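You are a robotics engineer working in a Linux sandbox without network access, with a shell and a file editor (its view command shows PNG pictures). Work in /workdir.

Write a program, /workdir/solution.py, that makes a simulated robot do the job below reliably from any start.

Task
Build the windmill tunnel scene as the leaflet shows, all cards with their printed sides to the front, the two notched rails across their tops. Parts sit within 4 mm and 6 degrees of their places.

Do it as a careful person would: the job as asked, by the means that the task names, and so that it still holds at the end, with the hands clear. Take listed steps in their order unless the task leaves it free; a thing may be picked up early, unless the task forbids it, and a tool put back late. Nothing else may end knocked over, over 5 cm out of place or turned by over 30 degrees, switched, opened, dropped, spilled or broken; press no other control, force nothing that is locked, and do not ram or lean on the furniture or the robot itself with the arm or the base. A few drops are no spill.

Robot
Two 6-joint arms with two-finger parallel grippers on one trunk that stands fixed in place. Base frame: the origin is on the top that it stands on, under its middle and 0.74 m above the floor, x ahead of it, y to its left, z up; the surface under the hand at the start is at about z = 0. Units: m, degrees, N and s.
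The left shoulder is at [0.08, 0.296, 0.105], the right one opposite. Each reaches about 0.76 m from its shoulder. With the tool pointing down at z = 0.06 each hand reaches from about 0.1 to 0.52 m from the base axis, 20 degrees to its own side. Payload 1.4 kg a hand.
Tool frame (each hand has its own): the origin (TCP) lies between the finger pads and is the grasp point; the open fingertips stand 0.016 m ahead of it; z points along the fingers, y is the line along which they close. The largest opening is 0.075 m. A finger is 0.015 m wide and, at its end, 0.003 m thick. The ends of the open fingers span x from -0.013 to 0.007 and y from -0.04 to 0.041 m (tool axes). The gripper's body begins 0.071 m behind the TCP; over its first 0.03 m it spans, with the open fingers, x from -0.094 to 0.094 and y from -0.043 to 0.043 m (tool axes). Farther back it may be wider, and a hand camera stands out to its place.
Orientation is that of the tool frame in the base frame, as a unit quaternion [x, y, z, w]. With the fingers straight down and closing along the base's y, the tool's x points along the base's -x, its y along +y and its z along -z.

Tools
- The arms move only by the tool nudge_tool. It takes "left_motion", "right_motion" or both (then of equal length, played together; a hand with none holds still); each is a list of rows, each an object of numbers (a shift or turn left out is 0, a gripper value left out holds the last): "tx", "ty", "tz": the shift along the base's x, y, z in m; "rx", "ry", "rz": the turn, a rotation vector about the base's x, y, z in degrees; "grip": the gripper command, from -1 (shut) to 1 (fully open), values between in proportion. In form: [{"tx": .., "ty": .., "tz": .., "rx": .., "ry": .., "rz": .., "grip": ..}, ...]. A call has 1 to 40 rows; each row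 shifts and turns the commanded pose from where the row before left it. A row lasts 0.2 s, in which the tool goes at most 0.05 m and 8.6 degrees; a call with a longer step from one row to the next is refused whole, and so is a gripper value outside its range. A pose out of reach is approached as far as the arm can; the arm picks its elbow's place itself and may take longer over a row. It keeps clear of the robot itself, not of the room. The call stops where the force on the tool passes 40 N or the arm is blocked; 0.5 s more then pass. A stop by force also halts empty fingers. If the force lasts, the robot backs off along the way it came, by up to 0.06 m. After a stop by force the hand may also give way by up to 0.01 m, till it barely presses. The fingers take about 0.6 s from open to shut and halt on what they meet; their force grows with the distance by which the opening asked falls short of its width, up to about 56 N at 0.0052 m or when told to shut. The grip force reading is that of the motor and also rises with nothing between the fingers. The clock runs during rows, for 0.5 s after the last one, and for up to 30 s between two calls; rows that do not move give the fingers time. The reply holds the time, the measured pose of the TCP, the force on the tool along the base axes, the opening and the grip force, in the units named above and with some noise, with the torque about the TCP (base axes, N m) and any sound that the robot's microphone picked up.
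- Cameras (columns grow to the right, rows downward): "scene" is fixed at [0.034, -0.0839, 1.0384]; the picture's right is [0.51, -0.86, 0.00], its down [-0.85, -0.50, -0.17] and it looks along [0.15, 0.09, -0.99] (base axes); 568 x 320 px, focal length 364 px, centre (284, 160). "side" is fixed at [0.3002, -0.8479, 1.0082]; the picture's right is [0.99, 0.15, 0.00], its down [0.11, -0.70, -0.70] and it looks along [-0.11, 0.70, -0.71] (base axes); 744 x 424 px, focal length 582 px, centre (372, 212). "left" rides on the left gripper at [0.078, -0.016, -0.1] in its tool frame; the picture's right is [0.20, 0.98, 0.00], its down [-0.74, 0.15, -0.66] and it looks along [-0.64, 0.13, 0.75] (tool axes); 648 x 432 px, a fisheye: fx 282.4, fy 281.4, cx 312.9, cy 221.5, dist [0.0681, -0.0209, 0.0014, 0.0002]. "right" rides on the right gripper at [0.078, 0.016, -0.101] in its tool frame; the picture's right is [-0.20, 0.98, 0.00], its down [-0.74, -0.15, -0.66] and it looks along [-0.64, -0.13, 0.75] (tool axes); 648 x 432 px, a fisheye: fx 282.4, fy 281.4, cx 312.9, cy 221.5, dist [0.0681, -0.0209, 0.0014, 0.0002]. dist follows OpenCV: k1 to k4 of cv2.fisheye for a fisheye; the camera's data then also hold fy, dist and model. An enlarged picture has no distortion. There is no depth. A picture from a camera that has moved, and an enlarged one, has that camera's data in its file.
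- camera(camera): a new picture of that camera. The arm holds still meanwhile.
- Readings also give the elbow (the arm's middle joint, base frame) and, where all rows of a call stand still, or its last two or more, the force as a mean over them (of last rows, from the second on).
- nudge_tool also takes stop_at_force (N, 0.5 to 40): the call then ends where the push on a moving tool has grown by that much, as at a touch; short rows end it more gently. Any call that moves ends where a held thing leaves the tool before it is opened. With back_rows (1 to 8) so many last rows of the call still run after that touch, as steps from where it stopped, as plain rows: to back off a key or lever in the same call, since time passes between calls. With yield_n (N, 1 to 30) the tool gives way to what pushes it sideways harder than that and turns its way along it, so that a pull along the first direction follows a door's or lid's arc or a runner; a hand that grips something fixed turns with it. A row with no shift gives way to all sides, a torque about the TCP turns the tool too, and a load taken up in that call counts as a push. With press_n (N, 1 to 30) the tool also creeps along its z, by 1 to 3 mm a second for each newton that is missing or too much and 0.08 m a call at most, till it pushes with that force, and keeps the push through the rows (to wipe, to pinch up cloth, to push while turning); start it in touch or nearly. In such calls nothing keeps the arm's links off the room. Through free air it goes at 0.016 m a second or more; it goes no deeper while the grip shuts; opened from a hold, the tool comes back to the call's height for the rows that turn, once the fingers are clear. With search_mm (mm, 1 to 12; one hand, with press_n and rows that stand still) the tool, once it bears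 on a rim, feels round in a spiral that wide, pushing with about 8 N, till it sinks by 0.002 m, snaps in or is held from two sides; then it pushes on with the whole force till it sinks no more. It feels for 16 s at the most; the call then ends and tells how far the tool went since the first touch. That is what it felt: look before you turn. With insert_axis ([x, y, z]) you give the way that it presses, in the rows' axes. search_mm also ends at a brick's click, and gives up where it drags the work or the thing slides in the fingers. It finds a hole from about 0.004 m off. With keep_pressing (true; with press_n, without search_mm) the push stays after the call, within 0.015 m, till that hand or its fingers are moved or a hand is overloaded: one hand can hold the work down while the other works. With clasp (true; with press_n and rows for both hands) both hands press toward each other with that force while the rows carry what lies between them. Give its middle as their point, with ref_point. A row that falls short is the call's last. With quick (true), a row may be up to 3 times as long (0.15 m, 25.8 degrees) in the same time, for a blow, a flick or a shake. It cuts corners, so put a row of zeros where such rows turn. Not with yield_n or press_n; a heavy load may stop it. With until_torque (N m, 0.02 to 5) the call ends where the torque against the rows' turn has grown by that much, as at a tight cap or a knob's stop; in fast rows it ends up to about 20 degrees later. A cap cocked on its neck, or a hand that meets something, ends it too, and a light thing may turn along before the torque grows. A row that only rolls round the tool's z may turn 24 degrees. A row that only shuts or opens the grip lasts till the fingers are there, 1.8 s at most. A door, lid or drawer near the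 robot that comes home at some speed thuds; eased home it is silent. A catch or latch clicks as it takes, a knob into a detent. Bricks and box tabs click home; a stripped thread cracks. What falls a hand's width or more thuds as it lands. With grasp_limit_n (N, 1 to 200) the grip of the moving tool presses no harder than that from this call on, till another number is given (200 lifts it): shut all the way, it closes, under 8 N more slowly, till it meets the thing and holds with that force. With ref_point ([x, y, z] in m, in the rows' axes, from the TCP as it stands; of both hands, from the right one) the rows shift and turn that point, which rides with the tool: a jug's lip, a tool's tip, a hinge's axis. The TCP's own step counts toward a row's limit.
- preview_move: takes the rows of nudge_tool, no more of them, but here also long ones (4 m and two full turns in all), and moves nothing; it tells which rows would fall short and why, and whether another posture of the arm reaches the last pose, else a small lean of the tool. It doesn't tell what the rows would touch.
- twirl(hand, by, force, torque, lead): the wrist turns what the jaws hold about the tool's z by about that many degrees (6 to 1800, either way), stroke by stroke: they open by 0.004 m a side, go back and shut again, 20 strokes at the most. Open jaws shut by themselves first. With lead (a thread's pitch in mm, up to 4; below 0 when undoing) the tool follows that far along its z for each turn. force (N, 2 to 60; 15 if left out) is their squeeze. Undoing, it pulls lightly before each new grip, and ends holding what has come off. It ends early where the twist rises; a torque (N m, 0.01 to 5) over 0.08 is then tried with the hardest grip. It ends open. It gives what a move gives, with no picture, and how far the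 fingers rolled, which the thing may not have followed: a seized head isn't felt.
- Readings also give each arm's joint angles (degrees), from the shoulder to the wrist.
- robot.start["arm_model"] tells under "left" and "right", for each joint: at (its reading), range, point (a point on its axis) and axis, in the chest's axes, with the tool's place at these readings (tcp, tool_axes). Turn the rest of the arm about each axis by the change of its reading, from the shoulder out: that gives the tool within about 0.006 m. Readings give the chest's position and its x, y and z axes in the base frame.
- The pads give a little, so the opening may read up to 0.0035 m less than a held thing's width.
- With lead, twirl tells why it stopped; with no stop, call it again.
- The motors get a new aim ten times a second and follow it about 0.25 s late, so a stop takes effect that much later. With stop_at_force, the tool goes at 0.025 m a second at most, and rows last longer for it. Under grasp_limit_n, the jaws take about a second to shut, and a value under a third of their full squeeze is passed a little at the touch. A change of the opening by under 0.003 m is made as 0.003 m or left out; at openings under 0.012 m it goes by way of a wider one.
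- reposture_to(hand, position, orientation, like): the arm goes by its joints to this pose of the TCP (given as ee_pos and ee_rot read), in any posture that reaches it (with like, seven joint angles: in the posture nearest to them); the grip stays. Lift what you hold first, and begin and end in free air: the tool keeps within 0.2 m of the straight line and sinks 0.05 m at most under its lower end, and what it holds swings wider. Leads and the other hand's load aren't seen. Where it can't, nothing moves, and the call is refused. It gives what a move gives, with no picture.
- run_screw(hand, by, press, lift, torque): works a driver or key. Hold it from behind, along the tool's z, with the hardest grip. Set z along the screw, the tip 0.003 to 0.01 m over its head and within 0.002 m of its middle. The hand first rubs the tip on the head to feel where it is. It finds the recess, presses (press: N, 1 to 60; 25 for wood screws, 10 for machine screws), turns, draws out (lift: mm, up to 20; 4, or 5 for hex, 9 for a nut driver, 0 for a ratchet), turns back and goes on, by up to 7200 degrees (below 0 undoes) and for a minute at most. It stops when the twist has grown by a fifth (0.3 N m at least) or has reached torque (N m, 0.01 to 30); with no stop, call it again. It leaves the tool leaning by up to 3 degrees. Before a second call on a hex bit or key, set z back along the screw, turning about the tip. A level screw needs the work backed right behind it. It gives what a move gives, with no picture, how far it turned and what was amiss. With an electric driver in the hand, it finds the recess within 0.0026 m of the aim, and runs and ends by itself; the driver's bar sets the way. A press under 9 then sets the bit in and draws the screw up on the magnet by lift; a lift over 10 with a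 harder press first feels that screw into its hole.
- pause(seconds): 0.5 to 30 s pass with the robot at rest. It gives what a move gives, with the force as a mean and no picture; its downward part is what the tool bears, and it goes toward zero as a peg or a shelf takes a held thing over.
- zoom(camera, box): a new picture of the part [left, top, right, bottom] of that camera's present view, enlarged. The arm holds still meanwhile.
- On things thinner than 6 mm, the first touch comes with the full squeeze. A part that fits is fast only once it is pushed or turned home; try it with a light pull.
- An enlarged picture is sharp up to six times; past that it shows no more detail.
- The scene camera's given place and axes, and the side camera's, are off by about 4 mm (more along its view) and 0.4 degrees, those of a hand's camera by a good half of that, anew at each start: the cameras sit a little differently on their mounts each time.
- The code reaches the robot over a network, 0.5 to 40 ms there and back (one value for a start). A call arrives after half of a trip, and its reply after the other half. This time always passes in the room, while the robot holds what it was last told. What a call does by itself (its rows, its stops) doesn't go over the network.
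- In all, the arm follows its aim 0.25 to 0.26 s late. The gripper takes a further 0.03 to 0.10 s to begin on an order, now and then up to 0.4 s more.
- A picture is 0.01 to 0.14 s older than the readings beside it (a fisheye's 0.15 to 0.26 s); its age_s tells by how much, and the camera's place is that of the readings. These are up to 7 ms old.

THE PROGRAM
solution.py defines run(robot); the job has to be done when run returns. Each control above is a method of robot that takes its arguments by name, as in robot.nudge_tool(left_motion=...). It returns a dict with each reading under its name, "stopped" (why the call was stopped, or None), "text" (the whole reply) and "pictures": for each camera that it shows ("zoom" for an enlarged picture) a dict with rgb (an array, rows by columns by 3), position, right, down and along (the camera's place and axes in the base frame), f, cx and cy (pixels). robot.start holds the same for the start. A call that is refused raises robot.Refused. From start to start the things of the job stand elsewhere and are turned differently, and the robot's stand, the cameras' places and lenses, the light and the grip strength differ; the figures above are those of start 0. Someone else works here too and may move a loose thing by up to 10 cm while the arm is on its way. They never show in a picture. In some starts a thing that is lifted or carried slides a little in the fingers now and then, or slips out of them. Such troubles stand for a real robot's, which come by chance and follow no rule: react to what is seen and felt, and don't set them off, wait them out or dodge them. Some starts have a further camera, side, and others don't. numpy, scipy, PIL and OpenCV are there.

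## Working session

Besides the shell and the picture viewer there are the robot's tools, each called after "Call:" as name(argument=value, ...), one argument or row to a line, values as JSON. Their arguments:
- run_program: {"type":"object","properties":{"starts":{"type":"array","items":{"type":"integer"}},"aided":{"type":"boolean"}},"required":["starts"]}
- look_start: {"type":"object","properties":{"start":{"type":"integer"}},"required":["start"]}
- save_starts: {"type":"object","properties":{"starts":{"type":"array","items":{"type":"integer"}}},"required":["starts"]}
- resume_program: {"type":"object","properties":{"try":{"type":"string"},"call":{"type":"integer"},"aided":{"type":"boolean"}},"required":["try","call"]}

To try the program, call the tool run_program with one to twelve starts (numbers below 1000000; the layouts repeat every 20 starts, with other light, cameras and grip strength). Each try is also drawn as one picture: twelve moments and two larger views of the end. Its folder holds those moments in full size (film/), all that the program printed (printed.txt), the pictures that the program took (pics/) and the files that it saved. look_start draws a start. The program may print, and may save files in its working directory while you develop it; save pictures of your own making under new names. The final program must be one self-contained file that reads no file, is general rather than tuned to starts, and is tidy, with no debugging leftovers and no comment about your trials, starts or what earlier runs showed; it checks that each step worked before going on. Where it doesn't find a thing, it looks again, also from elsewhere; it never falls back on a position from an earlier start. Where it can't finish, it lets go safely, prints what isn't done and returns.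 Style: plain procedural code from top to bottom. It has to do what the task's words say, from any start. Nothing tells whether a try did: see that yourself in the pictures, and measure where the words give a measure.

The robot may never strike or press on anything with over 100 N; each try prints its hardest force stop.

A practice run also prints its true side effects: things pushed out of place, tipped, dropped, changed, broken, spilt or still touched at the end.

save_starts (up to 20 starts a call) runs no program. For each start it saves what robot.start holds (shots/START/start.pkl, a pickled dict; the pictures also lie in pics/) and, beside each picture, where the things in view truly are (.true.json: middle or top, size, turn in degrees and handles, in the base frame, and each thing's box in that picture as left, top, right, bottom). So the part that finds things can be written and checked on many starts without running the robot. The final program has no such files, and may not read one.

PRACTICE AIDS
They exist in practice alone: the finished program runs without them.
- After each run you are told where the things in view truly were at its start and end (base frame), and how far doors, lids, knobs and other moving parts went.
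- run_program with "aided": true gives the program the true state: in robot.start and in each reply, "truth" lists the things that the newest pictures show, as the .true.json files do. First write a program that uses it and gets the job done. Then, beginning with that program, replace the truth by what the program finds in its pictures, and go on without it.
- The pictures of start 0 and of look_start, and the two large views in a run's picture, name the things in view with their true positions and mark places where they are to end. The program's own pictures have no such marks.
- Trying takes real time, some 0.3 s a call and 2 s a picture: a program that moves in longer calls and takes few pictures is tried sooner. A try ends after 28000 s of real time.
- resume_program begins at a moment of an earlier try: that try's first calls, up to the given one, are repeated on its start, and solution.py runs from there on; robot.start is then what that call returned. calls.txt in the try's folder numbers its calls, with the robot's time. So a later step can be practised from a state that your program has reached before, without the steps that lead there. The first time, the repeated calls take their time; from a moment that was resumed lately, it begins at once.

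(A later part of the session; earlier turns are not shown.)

```bash
cd /workdir; cat src/a_geo.py src/b_arm.py src/c_shapes.py
```

```text
"""Builds the windmill tunnel scene: tea light, six scene cards, two rails, title card.

The scene camera finds the parts roughly. A hand camera then fits the parts' known shapes to its
picture, which steers every grasp and every insertion and shows afterwards whether it worked.
Lengths are in metres and angles in radians; a pose is a 4 x 4 matrix.
"""
import cv2
import numpy as np
from scipy.spatial import ConvexHull
from scipy.spatial.transform import Rotation

MM = 0.001
DEG = np.pi / 180
X, Y, Z = np.eye(3)


# ---------------------------------------------------------------- poses

def shift(x=0.0, y=0.0, z=0.0):
    T = np.eye(4)
    T[:3, 3] = x, y, z
    return T


def turn(axis, angle, about=(0, 0, 0)):
    """Turn about a unit axis through a point; an array of angles gives an array of poses."""
    a = np.asarray(angle, float)[..., None, None]
    K = np.array([[0, -axis[2], axis[1]], [axis[2], 0, -axis[0]], [-axis[1], axis[0], 0]])
    T = np.zeros(a.shape[:-2] + (4, 4))
    T[..., :3, :3] = np.eye(3) + np.sin(a) * K + (1 - np.cos(a)) * (K @ K)
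    T[..., :3, 3] = about - T[..., :3, :3] @ np.asarray(about, float)
    T[..., 3, 3] = 1
    return T


def frame(axes, origin):
    """The pose with these x, y and z axes, made exactly square."""
    T = shift(*origin)
    T[:3, :3] = Rotation.from_matrix(np.array(axes, float).T).as_matrix()
    return T


def on_table(x, y, yaw):
    return shift(x, y) @ turn(Z, yaw)


def inv(T):
    return np.linalg.inv(T)


def moved(T, points):
    return np.asarray(points) @ np.swapaxes(T[..., :3, :3], -1, -2) + (T[..., None, :3, 3] if T.ndim > 2 else T[:3, 3])


def rotvec(T):
    return Rotation.from_matrix(T[..., :3, :3]).as_rotvec()


def yaw_of(T):
    return np.arctan2(T[1, 0], T[0, 0])


def between(A, B, s):
    T = shift(*(A[:3, 3] + s * (B[:3, 3] - A[:3, 3])))
    T[:3, :3] = A[:3, :3] @ Rotation.from_rotvec(s * rotvec(inv(A) @ B)).as_matrix()
    return T


def unit(v):
    return v / (np.linalg.norm(v, axis=-1, keepdims=True) + 1e-12)


def wrap(angle):
    return (angle + np.pi) % (2 * np.pi) - np.pi


# ---------------------------------------------------------------- arm kinematics

JOINTS = [0, 1, 3, 4, 5, 6]                             # the third of the seven readings is fixed
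SQUARE = np.array([0, 0, 90, 90, 90, 0]) * DEG          # upper arm upright, tool straight down


def link_poses(arm, q):
    """For joint angles (..., 6): how each of the six links has moved from the model's posture."""
    T, links = np.eye(4), []
    for i in range(6):
        T = T @ turn(arm["axis"][i], q[..., i] - arm["at"][i], arm["point"][i])
        links.append(T)
    return links


def forward(arm, q):
    return link_poses(arm, q)[-1] @ arm["tool"]


def make_arm(start, side):
    """The arm's model, restated for the square posture."""
    model = start["arm_model"][side]
    chest = frame(start["chest axes"], start["chest position"])
    arm = dict(side=side, at=np.radians(model["at"])[JOINTS], limits=np.radians(model["range"])[JOINTS],
               axis=unit(np.array(model["axis"])[JOINTS] @ chest[:3, :3].T),
               point=moved(chest, np.array(model["point"])[JOINTS]),
               tool=chest @ frame(model["tool_axes"], model["tcp"]))
    links = link_poses(arm, SQUARE)
    arm.update(command=arm["at"].copy(), at=SQUARE, tool=links[-1] @ arm["tool"],
               axis=np.array([np.round(T[:3, :3] @ a) for T, a in zip(links, arm["axis"])]),
               point=np.array([moved(T, p) for T, p in zip(links, arm["point"])]))
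    arm["tool"][:3, :3] = np.round(arm["tool"][:3, :3])
    arm["point"][:, 1] = arm["tool"][1, 3] = arm["point"][0, 1]
    arm["point"][5, 2] = arm["point"][4, 2]
    return arm


def inverse(arm, T):
    """Joint angles for tool poses (..., 4, 4), whatever their limits; NaN where the arm is too short."""
    foot, shoulder, elbow, pitch, _, wrist = arm["point"]
    sign = arm["axis"].sum(axis=1)
    w = T[..., :3, :3] @ moved(inv(arm["tool"]), wrist) + T[..., :3, 3] - foot
    azimuth = np.arctan2(w[..., 1], w[..., 0])
    R = turn(Z, -azimuth)[..., :3, :3] @ T[..., :3, :3] @ arm["tool"][:3, :3].T
    tip = np.arctan2(R[..., 0, 2], R[..., 2, 2])
    lean = np.arcsin(np.clip(-R[..., 1, 2], -1, 1))
    roll = np.arctan2(R[..., 1, 0], R[..., 1, 1])
    upper, fore, hand = [v[2] + 1j * v[0] for v in (elbow - shoulder, pitch - elbow, wrist - pitch)]
    goal = (w[..., 2] + foot[2] - shoulder[2] + 1j * (np.hypot(w[..., 0], w[..., 1]) + foot[0] - shoulder[0])
            - hand * np.exp(1j * tip))
    cosine = (abs(goal) ** 2 - abs(upper) ** 2 - abs(fore) ** 2) / (2 * abs(upper) * abs(fore))
    bend = np.arccos(np.where(abs(cosine) < 1, cosine, np.nan)) - np.angle(fore / upper)
    lift = np.angle(goal) - np.angle(upper + fore * np.exp(1j * np.nan_to_num(bend)))
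    return SQUARE + sign * np.stack([azimuth, lift, bend, tip - lift - bend, lean, roll], axis=-1)


def slack(arm, q):
    """How far the joints are from their nearest limit; negative beyond it."""
    room = np.minimum(q - arm["limits"][:, 0], arm["limits"][:, 1] - q)
    return np.nan_to_num(room, nan=-1.0).min(axis=-1)


# ---------------------------------------------------------------- the kit's shapes
# Every part has its origin in the middle of its underside, z up and x toward the back of the scene.

ORDER = ["blue", "red", "green", "yellow", "pink", "cream"]         # from the back slot forward
SLOT_X = dict(zip(ORDER + ["title"], np.array([44, 22, 0, -22, -44, -66, -95]) * MM))
BASE_TOP, BASE_FLOOR = 24 * MM, 10 * MM
RACK_TOP, RACK_FLOOR, RACK_PITCH = 19 * MM, 5 * MM, 36 * MM
CARD_W, CARD_H, CARD_T = 130 * MM, 116 * MM, 3 * MM
TITLE_W, TITLE_H, TITLE_T = 70 * MM, 36 * MM, 2 * MM
RAIL_L, RAIL_H, RAIL_T, RAIL_Y = 136 * MM, 24 * MM, 12 * MM, 45 * MM
LIGHT_R, LIGHT_H, RECESS_X, RECESS_R = 19 * MM, 17 * MM, 82 * MM, 19.7 * MM
CHAMFER = 1.5 * MM
OUTLINE, LIP = 0, 1             # kinds of edge: between two faces of a part, or round a dark opening


def box_corners(low, high):
    return np.array([[x, y, z] for x in (low[0], high[0]) for y in (low[1], high[1]) for z in (low[2], high[2])])


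def prism_edges(ring, across, thickness, closed=True):
    """Edges (end, end, normal, normal, kind) of a flat part; its ring has the material on its left."""
    ring, half, edges = np.array(ring, float), across * thickness / 2, []
    sides = list(zip(ring, np.roll(ring, -1, axis=0)))[:None if closed else -1]
    normals = [unit(np.cross(b - a, across)) for a, b in sides]
    for i, (a, b) in enumerate(sides):
        edges += [(a + s * half, b + s * half, normals[i], s * across, OUTLINE) for s in (-1, 1)]
        if (closed or i) and np.cross(normals[i - 1], normals[i]) @ across > 0.4:
            edges.append((a - half, a + half, normals[i - 1], normals[i], OUTLINE))
    return edges


def block_edges(length, width, height):
    ring = [(x * length / 2, y * width / 2, height / 2) for x, y in ((-1, -1), (1, -1), (1, 1), (-1, 1))]
    return prism_edges(ring, Z, height)


def lip_edges(ring):
    """Edges round an opening in a level top; the second normal points into the opening."""
    ring = np.array(ring, float)
    return [(a, b, Z, unit(np.cross(Z, b - a)), LIP) for a, b in zip(ring, np.roll(ring, -1, axis=0))]


def slot_edges(x, length, width, top):
    return lip_edges([(x + i * width / 2, j * length / 2, top - CHAMFER) for i, j in ((-1, -1), (1, -1), (1, 1), (-1, 1))])


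def circle(radius, z, x=0.0, n=20):
    a = np.arange(n) * 2 * np.pi / n
    return np.stack([x + radius * np.cos(a), radius * np.sin(a), z + 0 * a], axis=1)


def make_shape(edges, low, high, colour, probes=(), piece=14 * MM):
    """Cuts the edges into short pieces. Probes are points that show the part's colour."""
    rows = []
    for a, b, n1, n2, kind in edges:
        n = max(1, round(np.linalg.norm(b - a) / piece))
        rows += [np.r_[a + (b - a) * (i + 0.5) / n, (b - a) / n / 2, n1, n2, kind] for i in range(n)]
    return dict(pieces=np.array(rows), low=np.array(low, float), high=np.array(high, float), colour=colour,
                probes=np.array(probes, float).reshape(-1, 3))


def base_shape():
    edges, probes = block_edges(0.218, 0.152, BASE_TOP), []
    for name, x in SLOT_X.items():
        length, width = (TITLE_W, TITLE_T) if name == "title" else (CARD_W, CARD_T)
        edges += slot_edges(x, length + 1.6 * MM, width + 0.6 * MM, BASE_TOP)
    edges += lip_edges(circle(RECESS_R, BASE_TOP - CHAMFER, RECESS_X, 12))
    probes = [(x, y, BASE_TOP) for x in np.arange(-99, 100, 22) * MM for y in np.linspace(-70, 70, 5) * MM]
    return make_shape(edges, (-0.109, -0.076, 0), (0.109, 0.076, BASE_TOP), "brown", probes, 20 * MM)


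def rack_shape(slots):
    length = slots * RACK_PITCH - 8 * MM
    return make_shape(block_edges(length, 0.148, RACK_TOP), (-length / 2, -0.074, 0), (length / 2, 0.074, RACK_TOP),
                      None, piece=18 * MM)


def card_shape(colour):
    w, h = CARD_W / 2, CARD_H
    notch = [(7.5 * MM, h), (6.4 * MM, h - 4 * MM), (-6.4 * MM, h - 4 * MM), (-7.5 * MM, h)]
    ring = [(-w, 0), (w, 0), (w, h)] + [(c + y, z) for c in (RAIL_Y, -RAIL_Y) for y, z in notch] + [(-w, h)]
    probes = ([(0, y * MM, h - 9 * MM) for y in range(-60, 61, 10)]
              + [(0, y * MM, z * MM) for y in (-59, 59) for z in range(26, 100, 12)])
    return make_shape(prism_edges([(0, y, z) for y, z in ring], X, CARD_T), (-CARD_T / 2, -w, 0), (CARD_T / 2, w, h),
                      colour, probes)


def title_shape():
    w, h = TITLE_W / 2, TITLE_H
    edges = prism_edges([(0, -w, 0), (0, w, 0), (0, w, h), (0, -w, h)], X, TITLE_T)
    return make_shape(edges, (-TITLE_T / 2, -w, 0), (TITLE_T / 2, w, h), "white",
                      [(0, y * MM, h - 2 * MM) for y in range(-30, 31, 6)], 8 * MM)


def rail_shape():
    notch = [(-5.5, 0), (-1.8, 5), (-1.8, 9.5), (1.8, 9.5), (1.8, 5), (5.5, 0)]
    ring = [(-68, 0)] + [(c + x, z) for c in range(-55, 56, 22) for x, z in notch] + [(68, 0), (68, 24), (-68, 24)]
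    return make_shape(prism_edges([(x * MM, 0, z * MM) for x, z in ring], -Y, RAIL_T),
                      (-RAIL_L / 2, -RAIL_T / 2, 0), (RAIL_L / 2, RAIL_T / 2, RAIL_H), None, piece=12 * MM)


def light_shape():
    r = LIGHT_R
    return make_shape(prism_edges(circle(r * 1.01, LIGHT_H / 2), Z, LIGHT_H), (-r, -r, 0), (r, r, LIGHT_H), "white",
                      circle(r * 0.7, LIGHT_H, n=10), 20 * MM)


def thing(name, shape, T):
    return dict(name=name, shape=shape, T=T)


# The finger, seen from the side: distance from its tip, its thickness, and its far edge along the tool's x.
FINGER = np.array([[0, 2.5, -8], [12, 4.5, -19], [25, 7.5, -31], [35, 11, -39], [45, 15, -49], [57, 20, -62],
                   [70, 26, -94], [88, 28, -99]]) * MM
TIP = 16 * MM


def hand_hulls(opening):
    """Convex pieces of the gripper in the tool frame, as corner points."""
    hulls = [box_corners((-0.1, -0.047, -0.097), (0.007, 0.047, -0.073))]
    for s in (-1, 1):
        for part in (FINGER[:3], FINGER[2:6], FINGER[5:]):
            hulls.append(np.array([(x, s * (opening / 2 + y), TIP - d) for d, thick, far in part
                                   for x in (far, 7 * MM) for y in (0, thick)]))
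    return hulls
```

```bash
cd /workdir; cat src/d_fit.py
```

```text
# ---------------------------------------------------------------- pictures and shape fitting

# Colours as (log red/green, log green/blue), with their spreads.
COLOURS = dict(blue=((-0.45, -0.42), (0.28, 0.25)), red=((1.05, 0.22), (0.22, 0.16)),
               green=((-0.35, 0.72), (0.25, 0.28)), yellow=((0.28, 1.30), (0.14, 0.36)),
               pink=((0.50, -0.02), (0.22, 0.15)), cream=((0.17, 0.33), (0.08, 0.12)),
               white=((0.10, 0.20), (0.09, 0.14)), brown=((0.47, 0.33), (0.14, 0.13)))


def make_view(picture):
    rgb = cv2.GaussianBlur(picture["rgb"].astype(np.float32), (0, 0), 0.8)
    r, g, b = cv2.split(np.log(rgb + 6))
    return dict(T=frame([picture["right"], picture["down"], picture["along"]], picture["position"]),
                f=picture["f"], centre=np.array([picture["cx"], picture["cy"]]) - 0.5, rgb=picture["rgb"],
                size=np.array(rgb.shape[1::-1]), tone=cv2.merge([(r + g + b) / 3, r - g, g - b]), maps={})


def project(view, points):
    c = (points - view["T"][:3, 3]) @ view["T"][:3, :3]
    return view["centre"] + view["f"] * c[..., :2] / np.maximum(c[..., 2:], 0.01)


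def within(view, uv, border=3):
    return ((uv > border) & (uv < view["size"] - 1 - border)).all(axis=-1)


def sample(image, uv):
    flat = uv.reshape(-1, uv.shape[-2], 2).astype(np.float32)
    return cv2.remap(image, flat, None, cv2.INTER_LINEAR, borderMode=cv2.BORDER_REPLICATE).reshape(
        uv.shape[:-1] + image.shape[2:])


def likeness(view, colour):
    """A picture, 0 to 1, of how well each pixel has that colour."""
    if colour not in view["maps"]:
        middle, spread = COLOURS[colour]
        off = (view["tone"][..., 1:] - np.float32(middle)) / np.float32(spread)
        view["maps"][colour] = 1 / (1 + ((off ** 2).sum(axis=-1) / 2.5) ** 2)
    return view["maps"][colour]


def edge_maps(view, blur):
    """Eight pictures of the sharp edges, by their direction, each spread out by blur pixels."""
    if ("edges", blur) not in view["maps"]:
        gx, gy = [cv2.Sobel(view["tone"], cv2.CV_32F, i, 1 - i, scale=1 / 8) for i in (1, 0)]
        xx, yy, xy = (gx * gx).sum(axis=-1), (gy * gy).sum(axis=-1), (gx * gy).sum(axis=-1)
        strength = (xx + yy) / (xx + yy + 0.04 ** 2)
        twice = np.arctan2(2 * xy, xx - yy)
        disc = cv2.getStructuringElement(cv2.MORPH_ELLIPSE, (blur | 1, blur | 1))
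        maps = [cv2.GaussianBlur(cv2.dilate(strength * np.maximum(np.cos(twice - k * np.pi / 4), 0) ** 2, disc),
                                 (0, 0), blur / 2) for k in range(8)]
        view["maps"]["edges", blur] = np.array([m - 0.7 * cv2.blur(m, (12 * blur + 1,) * 2) for m in maps])
    return view["maps"]["edges", blur]


def solid(T, corners, grow=0.0):
    """The planes of a convex piece that can hide other things."""
    planes = ConvexHull(moved(T, corners)).equations
    planes[:, 3] -= grow
    return planes


def solid_of(item, grow=0.0):
    return solid(item["T"], box_corners(item["shape"]["low"], item["shape"]["high"]), grow)


def hidden(eye, points, solids):
    blocked = np.zeros(len(points), bool)
    for planes in solids:
        start, slope = planes[:, :3] @ eye + planes[:, 3], (points - eye) @ planes[:, :3].T
        t = -start / np.where(slope == 0, 1e-12, slope)
        enter, leave = np.where(slope < 0, t, 0).max(axis=1), np.where(slope >= 0, t, 1).min(axis=1)
        blocked |= np.maximum(enter, 0) < np.minimum(leave, 1) - 1e-6
    return blocked


def visible_pieces(view, items, solids):
    """The edge pieces of these things that the picture should show."""
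    eye, found = view["T"][:3, 3], []
    own = [solid_of(item, 0.3 * MM) for item in items]
    for i, item in enumerate(items):
        rows, R = item["shape"]["pieces"], item["T"][:3, :3]
        p, half, n1, n2 = moved(item["T"], rows[:, :3]), rows[:, 3:6] @ R.T, rows[:, 6:9] @ R.T, rows[:, 9:12] @ R.T
        lip, ray = rows[:, 12] == LIP, unit(eye - p)
        f1, f2 = (n1 * ray).sum(axis=1), (n2 * ray).sum(axis=1)
        ends = project(view, np.stack([p - half, p + half]))
        normal = unit((ends[1] - ends[0]) @ [[0, 1], [-1, 0]])
        outward = np.where(lip[:, None], -n2, n1 + n2)
        facing = np.sign(((project(view, p + 0.1 * MM * outward) - project(view, p)) * normal).sum(axis=1))
        crease = ~lip & (np.minimum(f1, f2) > 0)
        use = np.where(lip, (f1 > 0.3) & (f2 > -f1) & (f2 < 0.02), np.maximum(f1, f2) > 0)
        use &= within(view, ends).all(axis=0) & (np.linalg.norm(ends[1] - ends[0], axis=1) > 3)
        # Where a face is seen edge on, its two edges merge; keep the outer one.
        use &= ~crease | (np.minimum(f1, f2) > 0.04) & (abs((n1 * n2).sum(axis=1)) < 0.9)
        for end in (-0.7, 0.7):
            use[use] = ~hidden(eye, (p + end * half + 0.6 * MM * ray)[use], solids + own[:i] + own[i + 1:])
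        weight = np.where(crease, 0.5, 1.0)
        found.append(np.c_[rows[:, :6], facing, lip, crease, weight, np.full(len(p), i)][use])
    rows = np.vstack(found)
    return dict(middle=rows[:, :3], half=rows[:, 3:6], facing=rows[:, 6], lip=rows[:, 7] > 0, crease=rows[:, 8] > 0,
                weight=rows[:, 9], owner=rows[:, 10].astype(int))


def freedom(F, shifts, turns, members):
    """Lets the things numbered in members move together, by these spreads along and about F's axes."""
    return dict(F=F, spread=np.r_[np.ones(3) * shifts, np.ones(3) * turns], members=list(members))


def displacement(free, z):
    d = z * free["spread"]
    D = shift(*d[:3])
    D[:3, :3] = cv2.Rodrigues(d[3:])[0]
    return free["F"] @ D @ inv(free["F"])


def poses_at(items, freedoms, z):
    poses = np.array([item["T"] for item in items])
    for free, part in zip(freedoms, z.reshape(-1, 6)):
        poses[free["members"]] = displacement(free, part) @ poses[free["members"]]
    return poses


def placed(poses, owner, points):
    return np.einsum("nij,nj->ni", poses[owner, :3, :3], points) + poses[owner, :3, 3]


def pixel_rates(view, freedoms, owner, points):
    """How each point moves in the picture with each freedom: (points, 2, freedoms)."""
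    rates = []
    for free in freedoms:
        axes, arm = free["F"][:3, :3].T, points - free["F"][:3, 3]
        motion = np.concatenate([axes[:, None] + 0 * arm, np.cross(axes[:, None], arm)])
        rates.append(motion * free["spread"][:, None, None] * np.isin(owner, free["members"])[:, None])
    return ((project(view, points + 1e-3 * np.concatenate(rates)) - project(view, points)) * 1e3).transpose(1, 2, 0)


def find_edges(view, items, pieces, poses, reach):
    """Looks across each piece for edges: their strength at each offset in pixels, from -reach to reach."""
    owner = pieces["owner"]
    p = placed(poses, owner, pieces["middle"])
    uv = project(view, p)
    along = project(view, placed(poses, owner, pieces["middle"] + pieces["half"])) - uv
    normal = unit(along @ [[0, 1], [-1, 0]]) * pieces["facing"][:, None]
    across = np.arange(-reach - 3, reach + 4)
    grid = (uv[:, None, None] + np.linspace(-0.7, 0.7, 7)[:, None, None] * along[:, None, None]
            + across[:, None] * normal[:, None, None])
    tone = sample(view["tone"], grid).mean(axis=1)
    slope = (tone[:, 4:-2] - tone[:, 2:-4]) / 2
    strength = np.linalg.norm(slope, axis=-1)
    strength[pieces["lip"]] = np.maximum(slope[pieces["lip"], :, 0], 0)
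    for i, item in enumerate(items):
        mine = (owner == i) & ~pieces["lip"]
        if item["shape"]["colour"] and mine.any():
            like = sample(likeness(view, item["shape"]["colour"]), grid[mine]).mean(axis=1)
            inner, outer = np.maximum(like[:, :-6], like[:, 1:-5]), like[:, 6:]
            fits = np.where(pieces["crease"][mine, None], np.minimum(inner, outer) * 2, 0.25 + (inner - outer) * 2)
            strength[mine] *= np.clip(fits, 0.1, 1)
    return p, normal, strength * within(view, uv)[:, None]


def refine(view, items, freedoms, pieces, z, widths):
    """Pulls the pieces onto the nearest edges, ever more strictly. Gives z, each piece's match, z's covariance."""
    for width in widths:
        reach = int(2.5 * width + 2)
        p, normal, strength = find_edges(view, items, pieces, poses_at(items, freedoms, z), reach)
        rates = np.einsum("ni,nik->nk", normal, pixel_rates(view, freedoms, pieces["owner"], p))
        left, middle, right = strength[:, :-2], strength[:, 1:-1], strength[:, 2:]
        peak = (middle > left) & (middle >= right)
        offset = np.arange(1 - reach, reach) + peak * 0.5 * (left - right) / np.minimum(left + right - 2 * middle, -1e-9)
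        sure = peak * middle ** 2 / (middle ** 2 + 0.015 ** 2)
        step = np.zeros_like(z)
        for _ in range(3):
            near = sure * np.exp(-0.5 * ((offset - (rates @ step)[:, None]) / width) ** 2)
            vote = near * np.sqrt(middle)
            aim = (vote * offset).sum(axis=1) / (vote.sum(axis=1) + 1e-12)
            weight = near.max(axis=1) * pieces["weight"] / (0.5 * width + 0.3) ** 2
            normal_matrix = rates.T @ (rates * weight[:, None]) + np.eye(len(z))
            step = np.linalg.solve(normal_matrix, rates.T @ (weight * aim) - z)
        z = z + step
    return z, near.max(axis=1), inv(normal_matrix)


def rough_starts(view, items, freedoms, pieces, solids, count):
    """Tries many displacements on blurred edge and colour pictures; gives the best distinct ones."""
    rng, poses = np.random.default_rng(0), np.array([item["T"] for item in items])
    pick = rng.permutation(len(pieces["owner"]))[:220]
    owner = pieces["owner"][pick]
    points = placed(poses, owner, pieces["middle"][pick])
    along = project(view, placed(poses, owner, (pieces["middle"] + pieces["half"])[pick])) - project(view, points)
    layer = np.round(np.arctan2(along[:, 0], -along[:, 1]) * 8 / np.pi).astype(int) % 8
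    weight, colours = pieces["weight"][pick], []
    own = [solid_of(item) for item in items]
    for i, item in enumerate(items):
        probes = moved(item["T"], item["shape"]["probes"])
        probes = probes[within(view, project(view, probes)) & ~hidden(view["T"][:3, 3], probes, solids + own[:i] + own[i + 1:])]
        if len(probes):
            points, owner = np.vstack([points, probes]), np.r_[owner, [i] * len(probes)]
            layer, weight = np.r_[layer, [8 + len(colours)] * len(probes)], np.r_[weight, [0.7] * len(probes)]
            colours.append(likeness(view, item["shape"]["colour"]))
    uv = project(view, points).astype(np.float32)
    rates = pixel_rates(view, freedoms, owner, points).reshape(2 * len(uv), -1).astype(np.float32)
    metric = rates.T @ rates / len(uv)
    # Only the directions that move the picture are searched.
    size, directions = np.linalg.eigh(metric)
    directions, size = directions[:, size > 1], np.sqrt(size[size > 1])
    if not len(size):
        return [np.zeros(len(metric))]
    z = rng.standard_normal((6000 if size.max() > 12 else 1500, len(size))) * 1.15
    for blur in (9, 5, 3):
        maps = np.concatenate([edge_maps(view, blur)] + [cv2.GaussianBlur(c, (0, 0), blur / 2)[None] for c in colours])
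        for _ in range(2):
            at = uv + ((z @ directions.T).astype(np.float32) @ rates.T).reshape(len(z), -1, 2)
            at = np.clip(at + 0.5, 0, view["size"] - 1).astype(np.int32)
            score = maps[layer, at[..., 1], at[..., 0]] @ weight - 0.3 * (z ** 2).sum(axis=1)
            best = []
            for _ in range(6 * count):
                best.append(z[score.argmax()])
                score[np.linalg.norm((z - best[-1]) * size, axis=1) < blur] = -np.inf
            best = np.array(best)
            z = np.repeat(best, 40, axis=0)
            z = np.vstack([best, z + rng.standard_normal(z.shape) * np.minimum(0.6 * blur / size, 0.6)])
    return list(best[:count] @ directions.T)


def fit(view, items, freedoms, solids=(), starts=5):
    """Fits the things to the picture. Gives their poses, how well each matches (0 to 1) and each freedom's move."""
    solids, z = list(solids), np.zeros(6 * len(freedoms))
    pieces = visible_pieces(view, items, solids)
    if len(pieces["owner"]) > 5:
        tries = [refine(view, items, freedoms, pieces, start, (4, 2.5, 1.5, 1))
                 for start in [z] + (rough_starts(view, items, freedoms, pieces, solids, starts) if starts else [])]
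        z = max(tries, key=lambda t: t[1] @ pieces["weight"] - 0.3 * t[0] @ t[0])[0]
        pieces = visible_pieces(view, [dict(item, T=T) for item, T in zip(items, poses_at(items, freedoms, z))], solids)
    match, covariance = np.zeros(len(pieces["owner"])), np.eye(len(z))
    if len(match) > 5:
        z, match, covariance = refine(view, items, freedoms, pieces, z, (2, 1.3, 1, 1))
    seen = np.bincount(pieces["owner"], pieces["weight"], len(items))
    good = np.bincount(pieces["owner"], pieces["weight"] * match, len(items))
    return dict(poses=poses_at(items, freedoms, z), match=good / (seen + 1), seen=seen, z=z, covariance=covariance,
                moves=[displacement(free, part) for free, part in zip(freedoms, z.reshape(-1, 6))],
                pieces=pieces, piece_match=match)
```

```bash
cd /workdir; cat src/e_move.py dev/debug.py dev/collect.py dev/truth.py dev/draw.py dev/mont.py
```

```text
# ---------------------------------------------------------------- readings and moves

FULL = 75 * MM
STICTION = np.array([0.35, 0.75, 0.5, 0.25, 0.45, 0.3]) * DEG       # how far a joint stays behind its command


class Trouble(Exception):
    """A step did not work out."""


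def jacobian(arm, q, point):
    """How a point that rides with the tool, and the tool's turn, change with each joint: 6 x 6."""
    links = link_poses(arm, q)
    axes = np.array([T[:3, :3] @ a for T, a in zip(links, arm["axis"])])
    pivots = np.array([moved(T, p) for T, p in zip(links, arm["point"])])
    return np.vstack([np.cross(axes, point - pivots).T, axes.T])


def take_readings(cell, reply):
    """The joint angles are coarsely rounded; the tool's place, which is read more finely, sharpens them."""
    cell["reply"] = reply
    for side, arm in cell["arms"].items():
        q = np.radians(reply[side + "_joint angles"])[JOINTS]
        place = forward(arm, q)[:3, 3]
        J = jacobian(arm, q, place)[:3]
        arm["read"] = q + J.T @ np.linalg.solve(J @ J.T + 0.2 ** 2 * np.eye(3), reply[side + "_ee_pos"] - place)
        arm["opening"] = reply[side + "_gripper_width"]


def tool_of(arm):
    """Where the tool is believed to be."""
    return forward(arm, arm["read"] + arm["error"])


def joints_for(arm, T):
    """The readings at which the tool would be at T."""
    return inverse(arm, T) - arm["error"]


def play(cell, arm, path, opening=None, pace=1.0):
    """Commands the joints through these angles, in as many rows as the pace needs."""
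    rows, q, T = [], arm["command"], forward(arm, arm["command"])
    for goal in np.clip(path, arm["limits"][:, 0] + 0.2 * DEG, arm["limits"][:, 1] - 0.2 * DEG):
        probe = forward(arm, np.linspace(q, goal, 9))
        need = max(np.linalg.norm(np.diff(probe[:, :3, 3], axis=0), axis=1).max() / 0.032,
                   np.linalg.norm(rotvec(inv(probe[:-1]) @ probe[1:]), axis=1).max() / (7 * DEG),
                   abs(goal - q).max() / 8 / (8 * DEG))
        for U in forward(arm, np.linspace(q, goal, max(1, int(np.ceil(8 * need / pace))) + 1)[1:]):
            step = np.r_[U[:3, 3] - T[:3, 3], rotvec(U @ inv(T)) / DEG]
            rows.append(dict(zip(("tx", "ty", "tz", "rx", "ry", "rz"), step.tolist())))
            T = U
        q = goal
    if opening is not None:
        rows[0]["grip"] = float(np.clip(2 * opening / FULL - 1, -1, 1))
    arm["command"] = q
    for i in range(0, len(rows), 40):
        reply = cell["robot"].nudge_tool(**{arm["side"] + "_motion": rows[i:i + 40]})
        take_readings(cell, reply)
        if reply["stopped"] or "out of reach" in reply["text"]:
            note("cut short:", reply["stopped"], [l for l in reply["text"].split("\n") if "reach" in l])
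            arm["command"] = arm["read"].copy()
            return False
    return True


def set_grip(cell, arm, opening):
    for _ in range(3):
        play(cell, arm, [arm["command"]] * 3, opening)
        if opening == 0 or abs(arm["opening"] - opening) < 4 * MM:
            break


def glide(cell, arm, path, pace=0.3):
    """Follows a short path of readings closely: each joint's command runs ahead by its stiction."""
    path = np.vstack([arm["read"], path])
    steps = np.diff(path, axis=0)
    lead = arm["stiction"] * np.clip(steps * len(steps) / (0.15 * DEG), -1, 1)
    return play(cell, arm, np.vstack([path[0] + 0.7 * lead[0], path[1:] + lead]), pace=pace)


def settle(cell, arm, goal, point=(0, 0, 0), within_reach=0.7 * MM, rounds=5):
    """Brings the readings to the goal, judged at a point of the tool. Gives the distance that remains."""
    for i in range(rounds + 1):
        now, wanted = forward(arm, arm["read"]), forward(arm, goal)
        miss = np.linalg.norm(moved(now, point) - moved(wanted, point)) + 0.03 * np.linalg.norm(rotvec(inv(now) @ wanted))
        if miss < within_reach or i == rounds:
            return miss
        left = goal - arm["read"]
        play(cell, arm, [goal + arm["stiction"] * np.sign(left) * (abs(left) > 0.06 * DEG)], pace=0.3)


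# ---------------------------------------------------------------- clearance and paths

def lattice(low, high, step):
    axes = [np.linspace(a, b, int(np.ceil((b - a) / step)) + 1) for a, b in zip(low, high)]
    grid = np.stack(np.meshgrid(*axes, indexing="ij"), axis=-1).reshape(-1, 3)
    return grid[((grid == low) | (grid == high)).any(axis=1)]


def hand_balls(arm, opening):
    """Balls (x, y, z, radius) that cover the hand, in the tool frame."""
    balls = [(x, s * (opening / 2 + thick), TIP - d, 0) for d, thick, far in FINGER for s in (-1, 1)
             for x in np.linspace(far, 7 * MM, 2 + int((7 * MM - far) / 0.016))]
    balls += [(*p, 0.006) for p in lattice((-0.094, -0.041, -0.091), (0.001, 0.041, -0.079), 0.021)]
    balls += [(-0.044, 0, z, 0.036) for z in (-0.115, -0.14, -0.17, -0.2)] + [(-0.087, 0, -0.11, 0.02)]
    eye = arm["eye"][:3, 3]
    balls += [(*(eye + (0.008, 0, -0.009)), 0.021)] + [(x, eye[1], -0.117, 0.009) for x in np.arange(0, 0.07, 0.016)]
    return np.array(balls)


def limb_balls(arm, q, links):
    """Balls along the upper arm (link 1) and the forearm (link 2)."""
    poses, balls = link_poses(arm, q), []
    for i in links:
        line = np.linspace(arm["point"][i], arm["point"][i + 1], 7)
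        balls.append(np.concatenate([moved(poses[i], line), np.full(q.shape[:-1] + (7, 1), 0.045)], axis=-1))
    return np.concatenate(balls, axis=-2)


def box_distance(T, low, high, points):
    d = abs((points - T[:3, 3]) @ T[:3, :3] - (low + high) / 2) - (high - low) / 2
    return np.sqrt((np.maximum(d, 0) ** 2).sum(axis=-1)) + np.minimum(d.max(axis=-1), 0)


def obstacles(cell, arm, skip=()):
    """Boxes (pose, low corner, high corner) to keep away from: the room, the things and the other hand."""
    boxes = list(cell["room"])
    held = arm["held"]["name"] if arm["held"] else None
    boxes += [(t["T"], t["shape"]["low"], t["shape"]["high"]) for name, t in cell["things"].items()
              if name not in skip and name != held]
    other = cell["arms"][OTHER[arm["side"]]]
    T = tool_of(other)
    boxes += [(T, c.min(axis=0), c.max(axis=0)) for c in hand_hulls(other["opening"])]
    boxes += [(T, np.array([-0.095, -0.04, -0.28]), np.array([-0.005, 0.04, -0.09])),
              (T, other["eye"][:3, 3] - (0.09, 0.018, 0.028), other["eye"][:3, 3] + (0.028, 0.018, 0.012))]
    poses = link_poses(other, other["read"] + other["error"])
    return boxes + [(poses[i], other["point"][i] - 0.045, other["point"][i + 1] + 0.045) for i in (1, 2)]


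def clearance(cell, arm, q, opening, load=None, skip=(), floor=0.0):
    """For each row of readings q, the least gap of arm and load (its points in the tool frame) to anything."""
    q = np.atleast_2d(np.nan_to_num(q)) + arm["error"]
    T, balls = forward(arm, q), hand_balls(arm, opening)
    if load is not None:
        balls = np.vstack([balls, np.c_[load, np.zeros(len(load))]])
    hand, fore = moved(T, balls[:, :3]), limb_balls(arm, q, [2])
    points, radius = np.concatenate([hand, fore[..., :3]], axis=1), np.r_[balls[:, 3], fore[0, :, 3]]
    gap = np.minimum((points[..., 2] - radius).min(axis=1) - floor, 0.06)
    for pose, low, high in obstacles(cell, arm, skip):
        near = (box_distance(pose, low, high, points[:, ::9]) - radius[::9]).min(axis=1) < gap + 0.08
        if near.any():
            gap[near] = np.minimum(gap[near], (box_distance(pose, low, high, points[near]) - radius).min(axis=1))
    own = np.concatenate([limb_balls(arm, q, [1])[:, :5], np.tile([*arm["point"][0][:2], 0.04, 0.05], (len(q), 1, 1))], axis=1)
    apart = np.linalg.norm(hand[:, ::2, None] - own[:, None, :, :3], axis=-1) - own[:, None, :, 3] - balls[::2, 3, None]
    return np.minimum(gap, apart.min(axis=(1, 2)))


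def load_of(arm):
    """Points over the held thing, in the tool frame."""
    if not arm["held"]:
        return None
    shape = arm["held"]["shape"]
    return moved(arm["in_hand"], lattice(shape["low"], shape["high"], 0.017))


def leaning(arm, T, pivot, margin=3 * DEG):
    """Readings for pose T, leaned outward about the pivot as little as the joints need; or None."""
    out = unit((T[:3, 3] - arm["point"][0]) * (1, 1, 0))
    q = joints_for(arm, turn(np.cross(out, Z), np.arange(0, 70, 1.5) * DEG, pivot) @ T)
    good = slack(arm, q) > margin
    return q[good.argmax()] if good.any() else None


def ways_up(cell, arm, q, opening, load, margin):
    """Short free paths from q, mostly upward; each is a list of readings."""
    T = forward(arm, q + arm["error"])
    low = moved(T, np.vstack([[0, 0, TIP]] + ([] if load is None else [load.mean(axis=0)])))[-1]
    if load is not None:
        low[2] = moved(T, load)[:, 2].min()
    inward, across = unit((arm["point"][0] - low) * (1, 1, 0)), unit(T[:3, 1] * (1, 1, 0))
    back = unit(-T[:3, 2] * (1, 1, 0))
    ways, here = [[q]], clearance(cell, arm, q, opening, load)[0]
    for drift in (0 * Z, 0.25 * across, -0.25 * across, 0.7 * inward, across, -across, back, 3 * back):
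        way = [q]
        for s in np.arange(1, 11) * 0.02:
            d = unit(Z + drift) * s
            step = leaning(arm, shift(*d) @ T, low + d, min(3 * DEG, slack(arm, q)))
            if step is None or abs(step - way[-1]).max() > 25 * DEG:
                break
            way.append(step)
        if len(way) > 1:
            half = np.array([(np.add(a, b) / 2, b) for a, b in zip(way, way[1:])]).reshape(-1, 6)
            gaps = clearance(cell, arm, half, opening, load).reshape(-1, 2).min(axis=1)
            free = np.r_[gaps > min(margin, here - 1.5 * MM), False].argmin()
            ways += [way[:n + 1] for n in range(1, free + 1) if n % 2 or n == free]
    return ways


def find_path(cell, arm, start, goal, opening, load=None, margin=14 * MM):
    """Readings from start to goal: up, across in a straight line of the joints, and down; or None."""
    cost = lambda a, b: np.linalg.norm((a - b) * (1, 1, 1, 0.5, 0.4, 0.2))
    length = lambda way: sum(cost(a, b) for a, b in zip(way, way[1:]))

    def free(a, b, gap):
        n = 2 + int(cost(a, b) / (1.6 * DEG))
        line = np.linspace(a, b, n)
        return all(clearance(cell, arm, part, opening, load).min() > gap for part in (line[n // 2:][::7], line[::4], line))

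    if free(start, goal, margin):
        return [goal]
    ups, downs = [ways_up(cell, arm, q, opening, load, 0.7 * margin) for q in (start, goal)]
    for gap in (margin, 0.6 * margin):
        ends = [[w for w, c in zip(ways, clearance(cell, arm, [w[-1] for w in ways], opening, load)) if c > gap]
                for ways in (ups, downs)]
        pairs = sorted(((u, d) for u in ends[0] for d in ends[1]),
                       key=lambda p: 0.5 * (length(p[0]) + length(p[1])) + cost(p[0][-1], p[1][-1]))
        for u, d in pairs[:60] + pairs[60::9]:
            if free(u[-1], d[-1], gap):
                return u[1:] + [u[-1]] + d[::-1]
        for u, d in pairs[::max(1, len(pairs) // 12)]:
            for azimuth in (u[-1][0], (u[-1][0] + d[-1][0]) / 2, d[-1][0]):
                via = np.r_[azimuth, RAISED[1:5], (u[-1][5] + d[-1][5]) / 2]
                if free(u[-1], via, gap) and free(via, d[-1], gap):
                    return u[1:] + [u[-1], via] + d[::-1]
    return None


def travel(cell, arm, goal, opening=None):
    """Goes to these readings along a free path."""
    for _ in range(3):
        wide = arm["opening"] if opening is None else max(opening, arm["opening"])
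        path = find_path(cell, arm, arm["read"], goal, wide, load_of(arm))
        if path is None:
            raise Trouble("no free path for the %s arm" % arm["side"])
        if play(cell, arm, path + [goal], opening, 0.7 if arm["held"] else 1.0):
            return
    raise Trouble("the %s arm is blocked" % arm["side"])


OTHER = dict(left="right", right="left")
RAISED = np.array([0, -15, 85, 70, 90, 0]) * DEG                    # hand high, drawn in, pointing ahead and down
PARKED = RAISED + np.array([-65, 0, 0, 0, 0, 0]) * DEG              # the same, swung out to the arm's own side


def note(*words):
    print(*words)


def make_cell(robot):
    start = robot.start
    cell = dict(robot=robot, things={}, arms={side: make_arm(start, side) for side in OTHER},
                room=[(np.eye(4), np.array([-0.2, -0.05, 0]), np.array([0.05, 0.05, 0.8]))])
    for side, arm in cell["arms"].items():
        picture = start["pictures"][side]
        eye = frame([picture["right"], picture["down"], picture["along"]], picture["position"])
        arm.update(eye=inv(forward(arm, arm["command"])) @ eye, lens=picture, error=np.zeros(6), held=None,
                   stiction=STICTION.copy())
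    take_readings(cell, start)
    return cell


# ---------------------------------------------------------------- taking pictures

def hand_picture(cell, arm, points):
    """An enlarged hand camera picture round these points, placed where the camera is believed to be."""
    lens = arm["lens"]
    c = moved(inv(tool_of(arm) @ arm["eye"]), points)
    flat = np.clip(c[:, :2] / np.maximum(c[:, 2:], 0.02), -0.95, 0.95)
    middle, half = (flat.min(axis=0) + flat.max(axis=0)) / 2, np.maximum(np.ptp(flat, axis=0) / 2, 0.22)
    radius = np.linalg.norm(corners := np.array([middle - half, middle + half]), axis=1, keepdims=True) + 1e-9
    angle = np.arctan(radius)
    bent = angle * (1 + sum(k * angle ** (2 * i + 2) for i, k in enumerate(lens["dist"])))
    uv = np.clip(corners / radius * bent * (lens["f"], lens["fy"]) + (lens["cx"], lens["cy"]), 0, lens["rgb"].shape[1::-1])
    reply = cell["robot"].zoom(camera=arm["side"], box=uv.ravel().round(1).tolist())
    view = make_view(reply["pictures"]["zoom"])
    view["T"] = tool_of(arm) @ arm["eye"]
    log(cell, "hand", reply, side=arm["side"], box=uv)
    return view


def fixed_picture(cell, camera, points):
    """An enlarged picture of a fixed camera round these points, or None if it doesn't look there."""
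    whole = cell["views"][camera]
    uv = np.clip(project(whole, np.asarray(points)), 0, whole["size"])
    low, high = uv.min(axis=0), uv.max(axis=0)
    if (high - low).min() < 12:
        return None
    reply = cell["robot"].zoom(camera=camera, box=np.r_[low, high].round(1).tolist())
    log(cell, camera, reply)
    return make_view(reply["pictures"]["zoom"])


# DEBUG
import pickle, time
LOGN = [0]
def log(cell, tag, reply, **more):
    LOGN[0] += 1
    arms = {s: {k: v for k, v in a.items() if k not in ("lens", "held")} | dict(held=a["held"] and a["held"]["name"]) for s, a in cell["arms"].items()}
    pic = dict(reply["pictures"]["zoom"]) if "zoom" in reply["pictures"] else dict(list(reply["pictures"].values())[0])
    del pic["rgb"]
    pickle.dump(dict(tag=tag, pic=pic, truth=reply.get("truth"), arms=arms, things={n: t["T"] for n, t in cell["things"].items()}, **more), open("log%03d.pkl" % LOGN[0], "wb"))
def truth_pose(t):
    yaw = (t["yaw"] + 90) * DEG
    return on_table(*t["centre"][:2], yaw) @ shift(z=t["foot_top_z"][0])

def run(robot):
    np.set_printoptions(precision=1, suppress=True, linewidth=200)
    cell = make_cell(robot)
    cell["views"] = {c: make_view(p) for c, p in robot.start["pictures"].items() if c in ("scene", "side")}
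    for t in robot.start["truth"]["things"] if isinstance(robot.start["truth"], dict) else robot.start["truth"]:
        if t["name"] == "slotted base": cell["things"]["base"] = thing("base", base_shape(), truth_pose(t))
        c = t["name"].split()[0]
        if c in ORDER: cell["things"][c] = thing(c, card_shape(c), truth_pose(t))
    for arm in cell["arms"].values():
        T = tool_of(arm)
        up = [leaning(arm, shift(z=s) @ T, moved(T, TIP * Z) + s * Z) for s in (0.02, 0.04, 0.06)]
        play(cell, arm, up + [np.r_[up[-1][0], RAISED[1:]], PARKED], 0)
    r = robot.camera(camera="scene"); log(cell, "whole", r)
    for cam in cell["views"]:
        fixed_picture(cell, cam, box_corners((0.08, -0.27, 0), (0.52, 0.44, 0.0)))
    for y in (-0.12, 0.1, 0.3):
        fixed_picture(cell, "scene", box_corners((0.28, y - 0.1, 0), (0.48, y + 0.1, 0.12)))
    fixed_picture(cell, "scene", box_corners((0.1, 0.12, 0), (0.34, 0.4, 0.0)))
    cell["room"].append((shift(0.5, 0, 0) @ turn(Y, 25 * DEG), np.array([0, -1, 0]), np.array([0.2, 1, 0.35])))
    B = cell["things"]["base"]["T"]
    rng = np.random.default_rng(int(abs(B[0, 3]) * 1e6))
    for arm in cell["arms"].values():
        n = 0
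        while n < 7:
            yaw = rng.choice([-90, -90, 0, 90, 90]) * DEG + rng.normal() * 0.2
            tilt = rng.uniform(-50, 50) * DEG
            T = shift(*(B[:3, 3] + rng.uniform(-1, 1, 3) * (0.08, 0.08, 0.04) + 0.15 * Z)) @ turn(Z, yaw) @ turn(Y, np.pi + tilt)
            q = joints_for(arm, T)
            c = moved(inv(T @ arm["eye"]), B[:3, 3])
            if slack(arm, q) < 3 * DEG or not (-0.55 < c[1] / c[2] < -0.1 and abs(c[0] / c[2]) < 0.35) or clearance(cell, arm, q, 0)[0] < 0.025: continue
            n += 1
            t0 = time.time()
            travel(cell, arm, q)
            a = time.time() - t0
            for k in range(2 if n < 3 else 1):
                if k: play(cell, arm, [q + 1.5 * DEG * np.sign(arm["read"] - q) * -1])
                m = settle(cell, arm, q, rounds=4)
                print(arm["side"], "miss %.1f" % (m * 1000), "t %.1f" % a, (arm["read"] - q) / DEG * 10)
                hand_picture(cell, arm, moved(B, box_corners((-0.13, -0.1, 0.02), (0.13, 0.1, 0.02))))
        travel(cell, arm, PARKED)
import json,glob,pickle,numpy as np,sys
def things(s):
    T={}
    for f in glob.glob(f'/workdir/shots/{s%20}/pics/*.true.json'):
        for t in json.load(open(f))['things']:
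            T[(t['name'],tuple(t['centre']))]=t
    return list(T.values())
def start(s): return pickle.load(open(f'/workdir/shots/{s}/start.pkl','rb'))
def load(*mods):
    g={}
    fs=sorted(glob.glob('/workdir/src/*.py'))
    if mods: fs=[f for f in fs if f.split('/')[-1][0] in mods[0]]
    for f in fs: exec(compile(open(f).read(),f,'exec'),g)
    return g
import cv2,numpy as np
def overlay(g,view,res,scale=1,text=''):
    im=np.ascontiguousarray(view['rgb'][...,::-1])
    im=cv2.resize(im,None,fx=scale,fy=scale,interpolation=cv2.INTER_CUBIC) if scale!=1 else im.copy()
    P=res['pieces']
    if len(P['owner']):
        a=g['project'](view,g['placed'](res['poses'],P['owner'],P['middle']-0.7*P['half']));b=g['project'](view,g['placed'](res['poses'],P['owner'],P['middle']+0.7*P['half']))
        for u,v,m in zip(a,b,res['piece_match']):
            c=(0,255,0) if m>0.6 else (255,200,0) if m>0.25 else (255,0,255)
            cv2.line(im,tuple(np.int32(((u+.5)*scale-.5)*16)),tuple(np.int32(((v+.5)*scale-.5)*16)),c,1,cv2.LINE_AA,4)
    t=text+' '+' '.join('%.2f'%m for m in res['match'])
    cv2.putText(im,t,(3,14),0,.5,(0,0,0),3);cv2.putText(im,t,(3,14),0,.5,(255,255,255),1)
    return im
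import sys,cv2,numpy as np
def mont(files,out='/workdir/dev/m.png',cols=2,scale=1.0):
    I=[cv2.imread(f) if isinstance(f,str) else f for f in files]
    H=max(i.shape[0] for i in I);W=max(i.shape[1] for i in I)
    I=[cv2.copyMakeBorder(i,0,H-i.shape[0],0,W-i.shape[1],0) for i in I]
    while len(I)%cols: I.append(I[0]*0)
    M=np.vstack([np.hstack(I[i:i+cols]) for i in range(0,len(I),cols)])
    if scale!=1: M=cv2.resize(M,None,fx=scale,fy=scale,interpolation=cv2.INTER_AREA)
    cv2.imwrite(out,M)
if __name__=='__main__':
    mont(sys.argv[3:],cols=int(sys.argv[1]),scale=float(sys.argv[2]))
```

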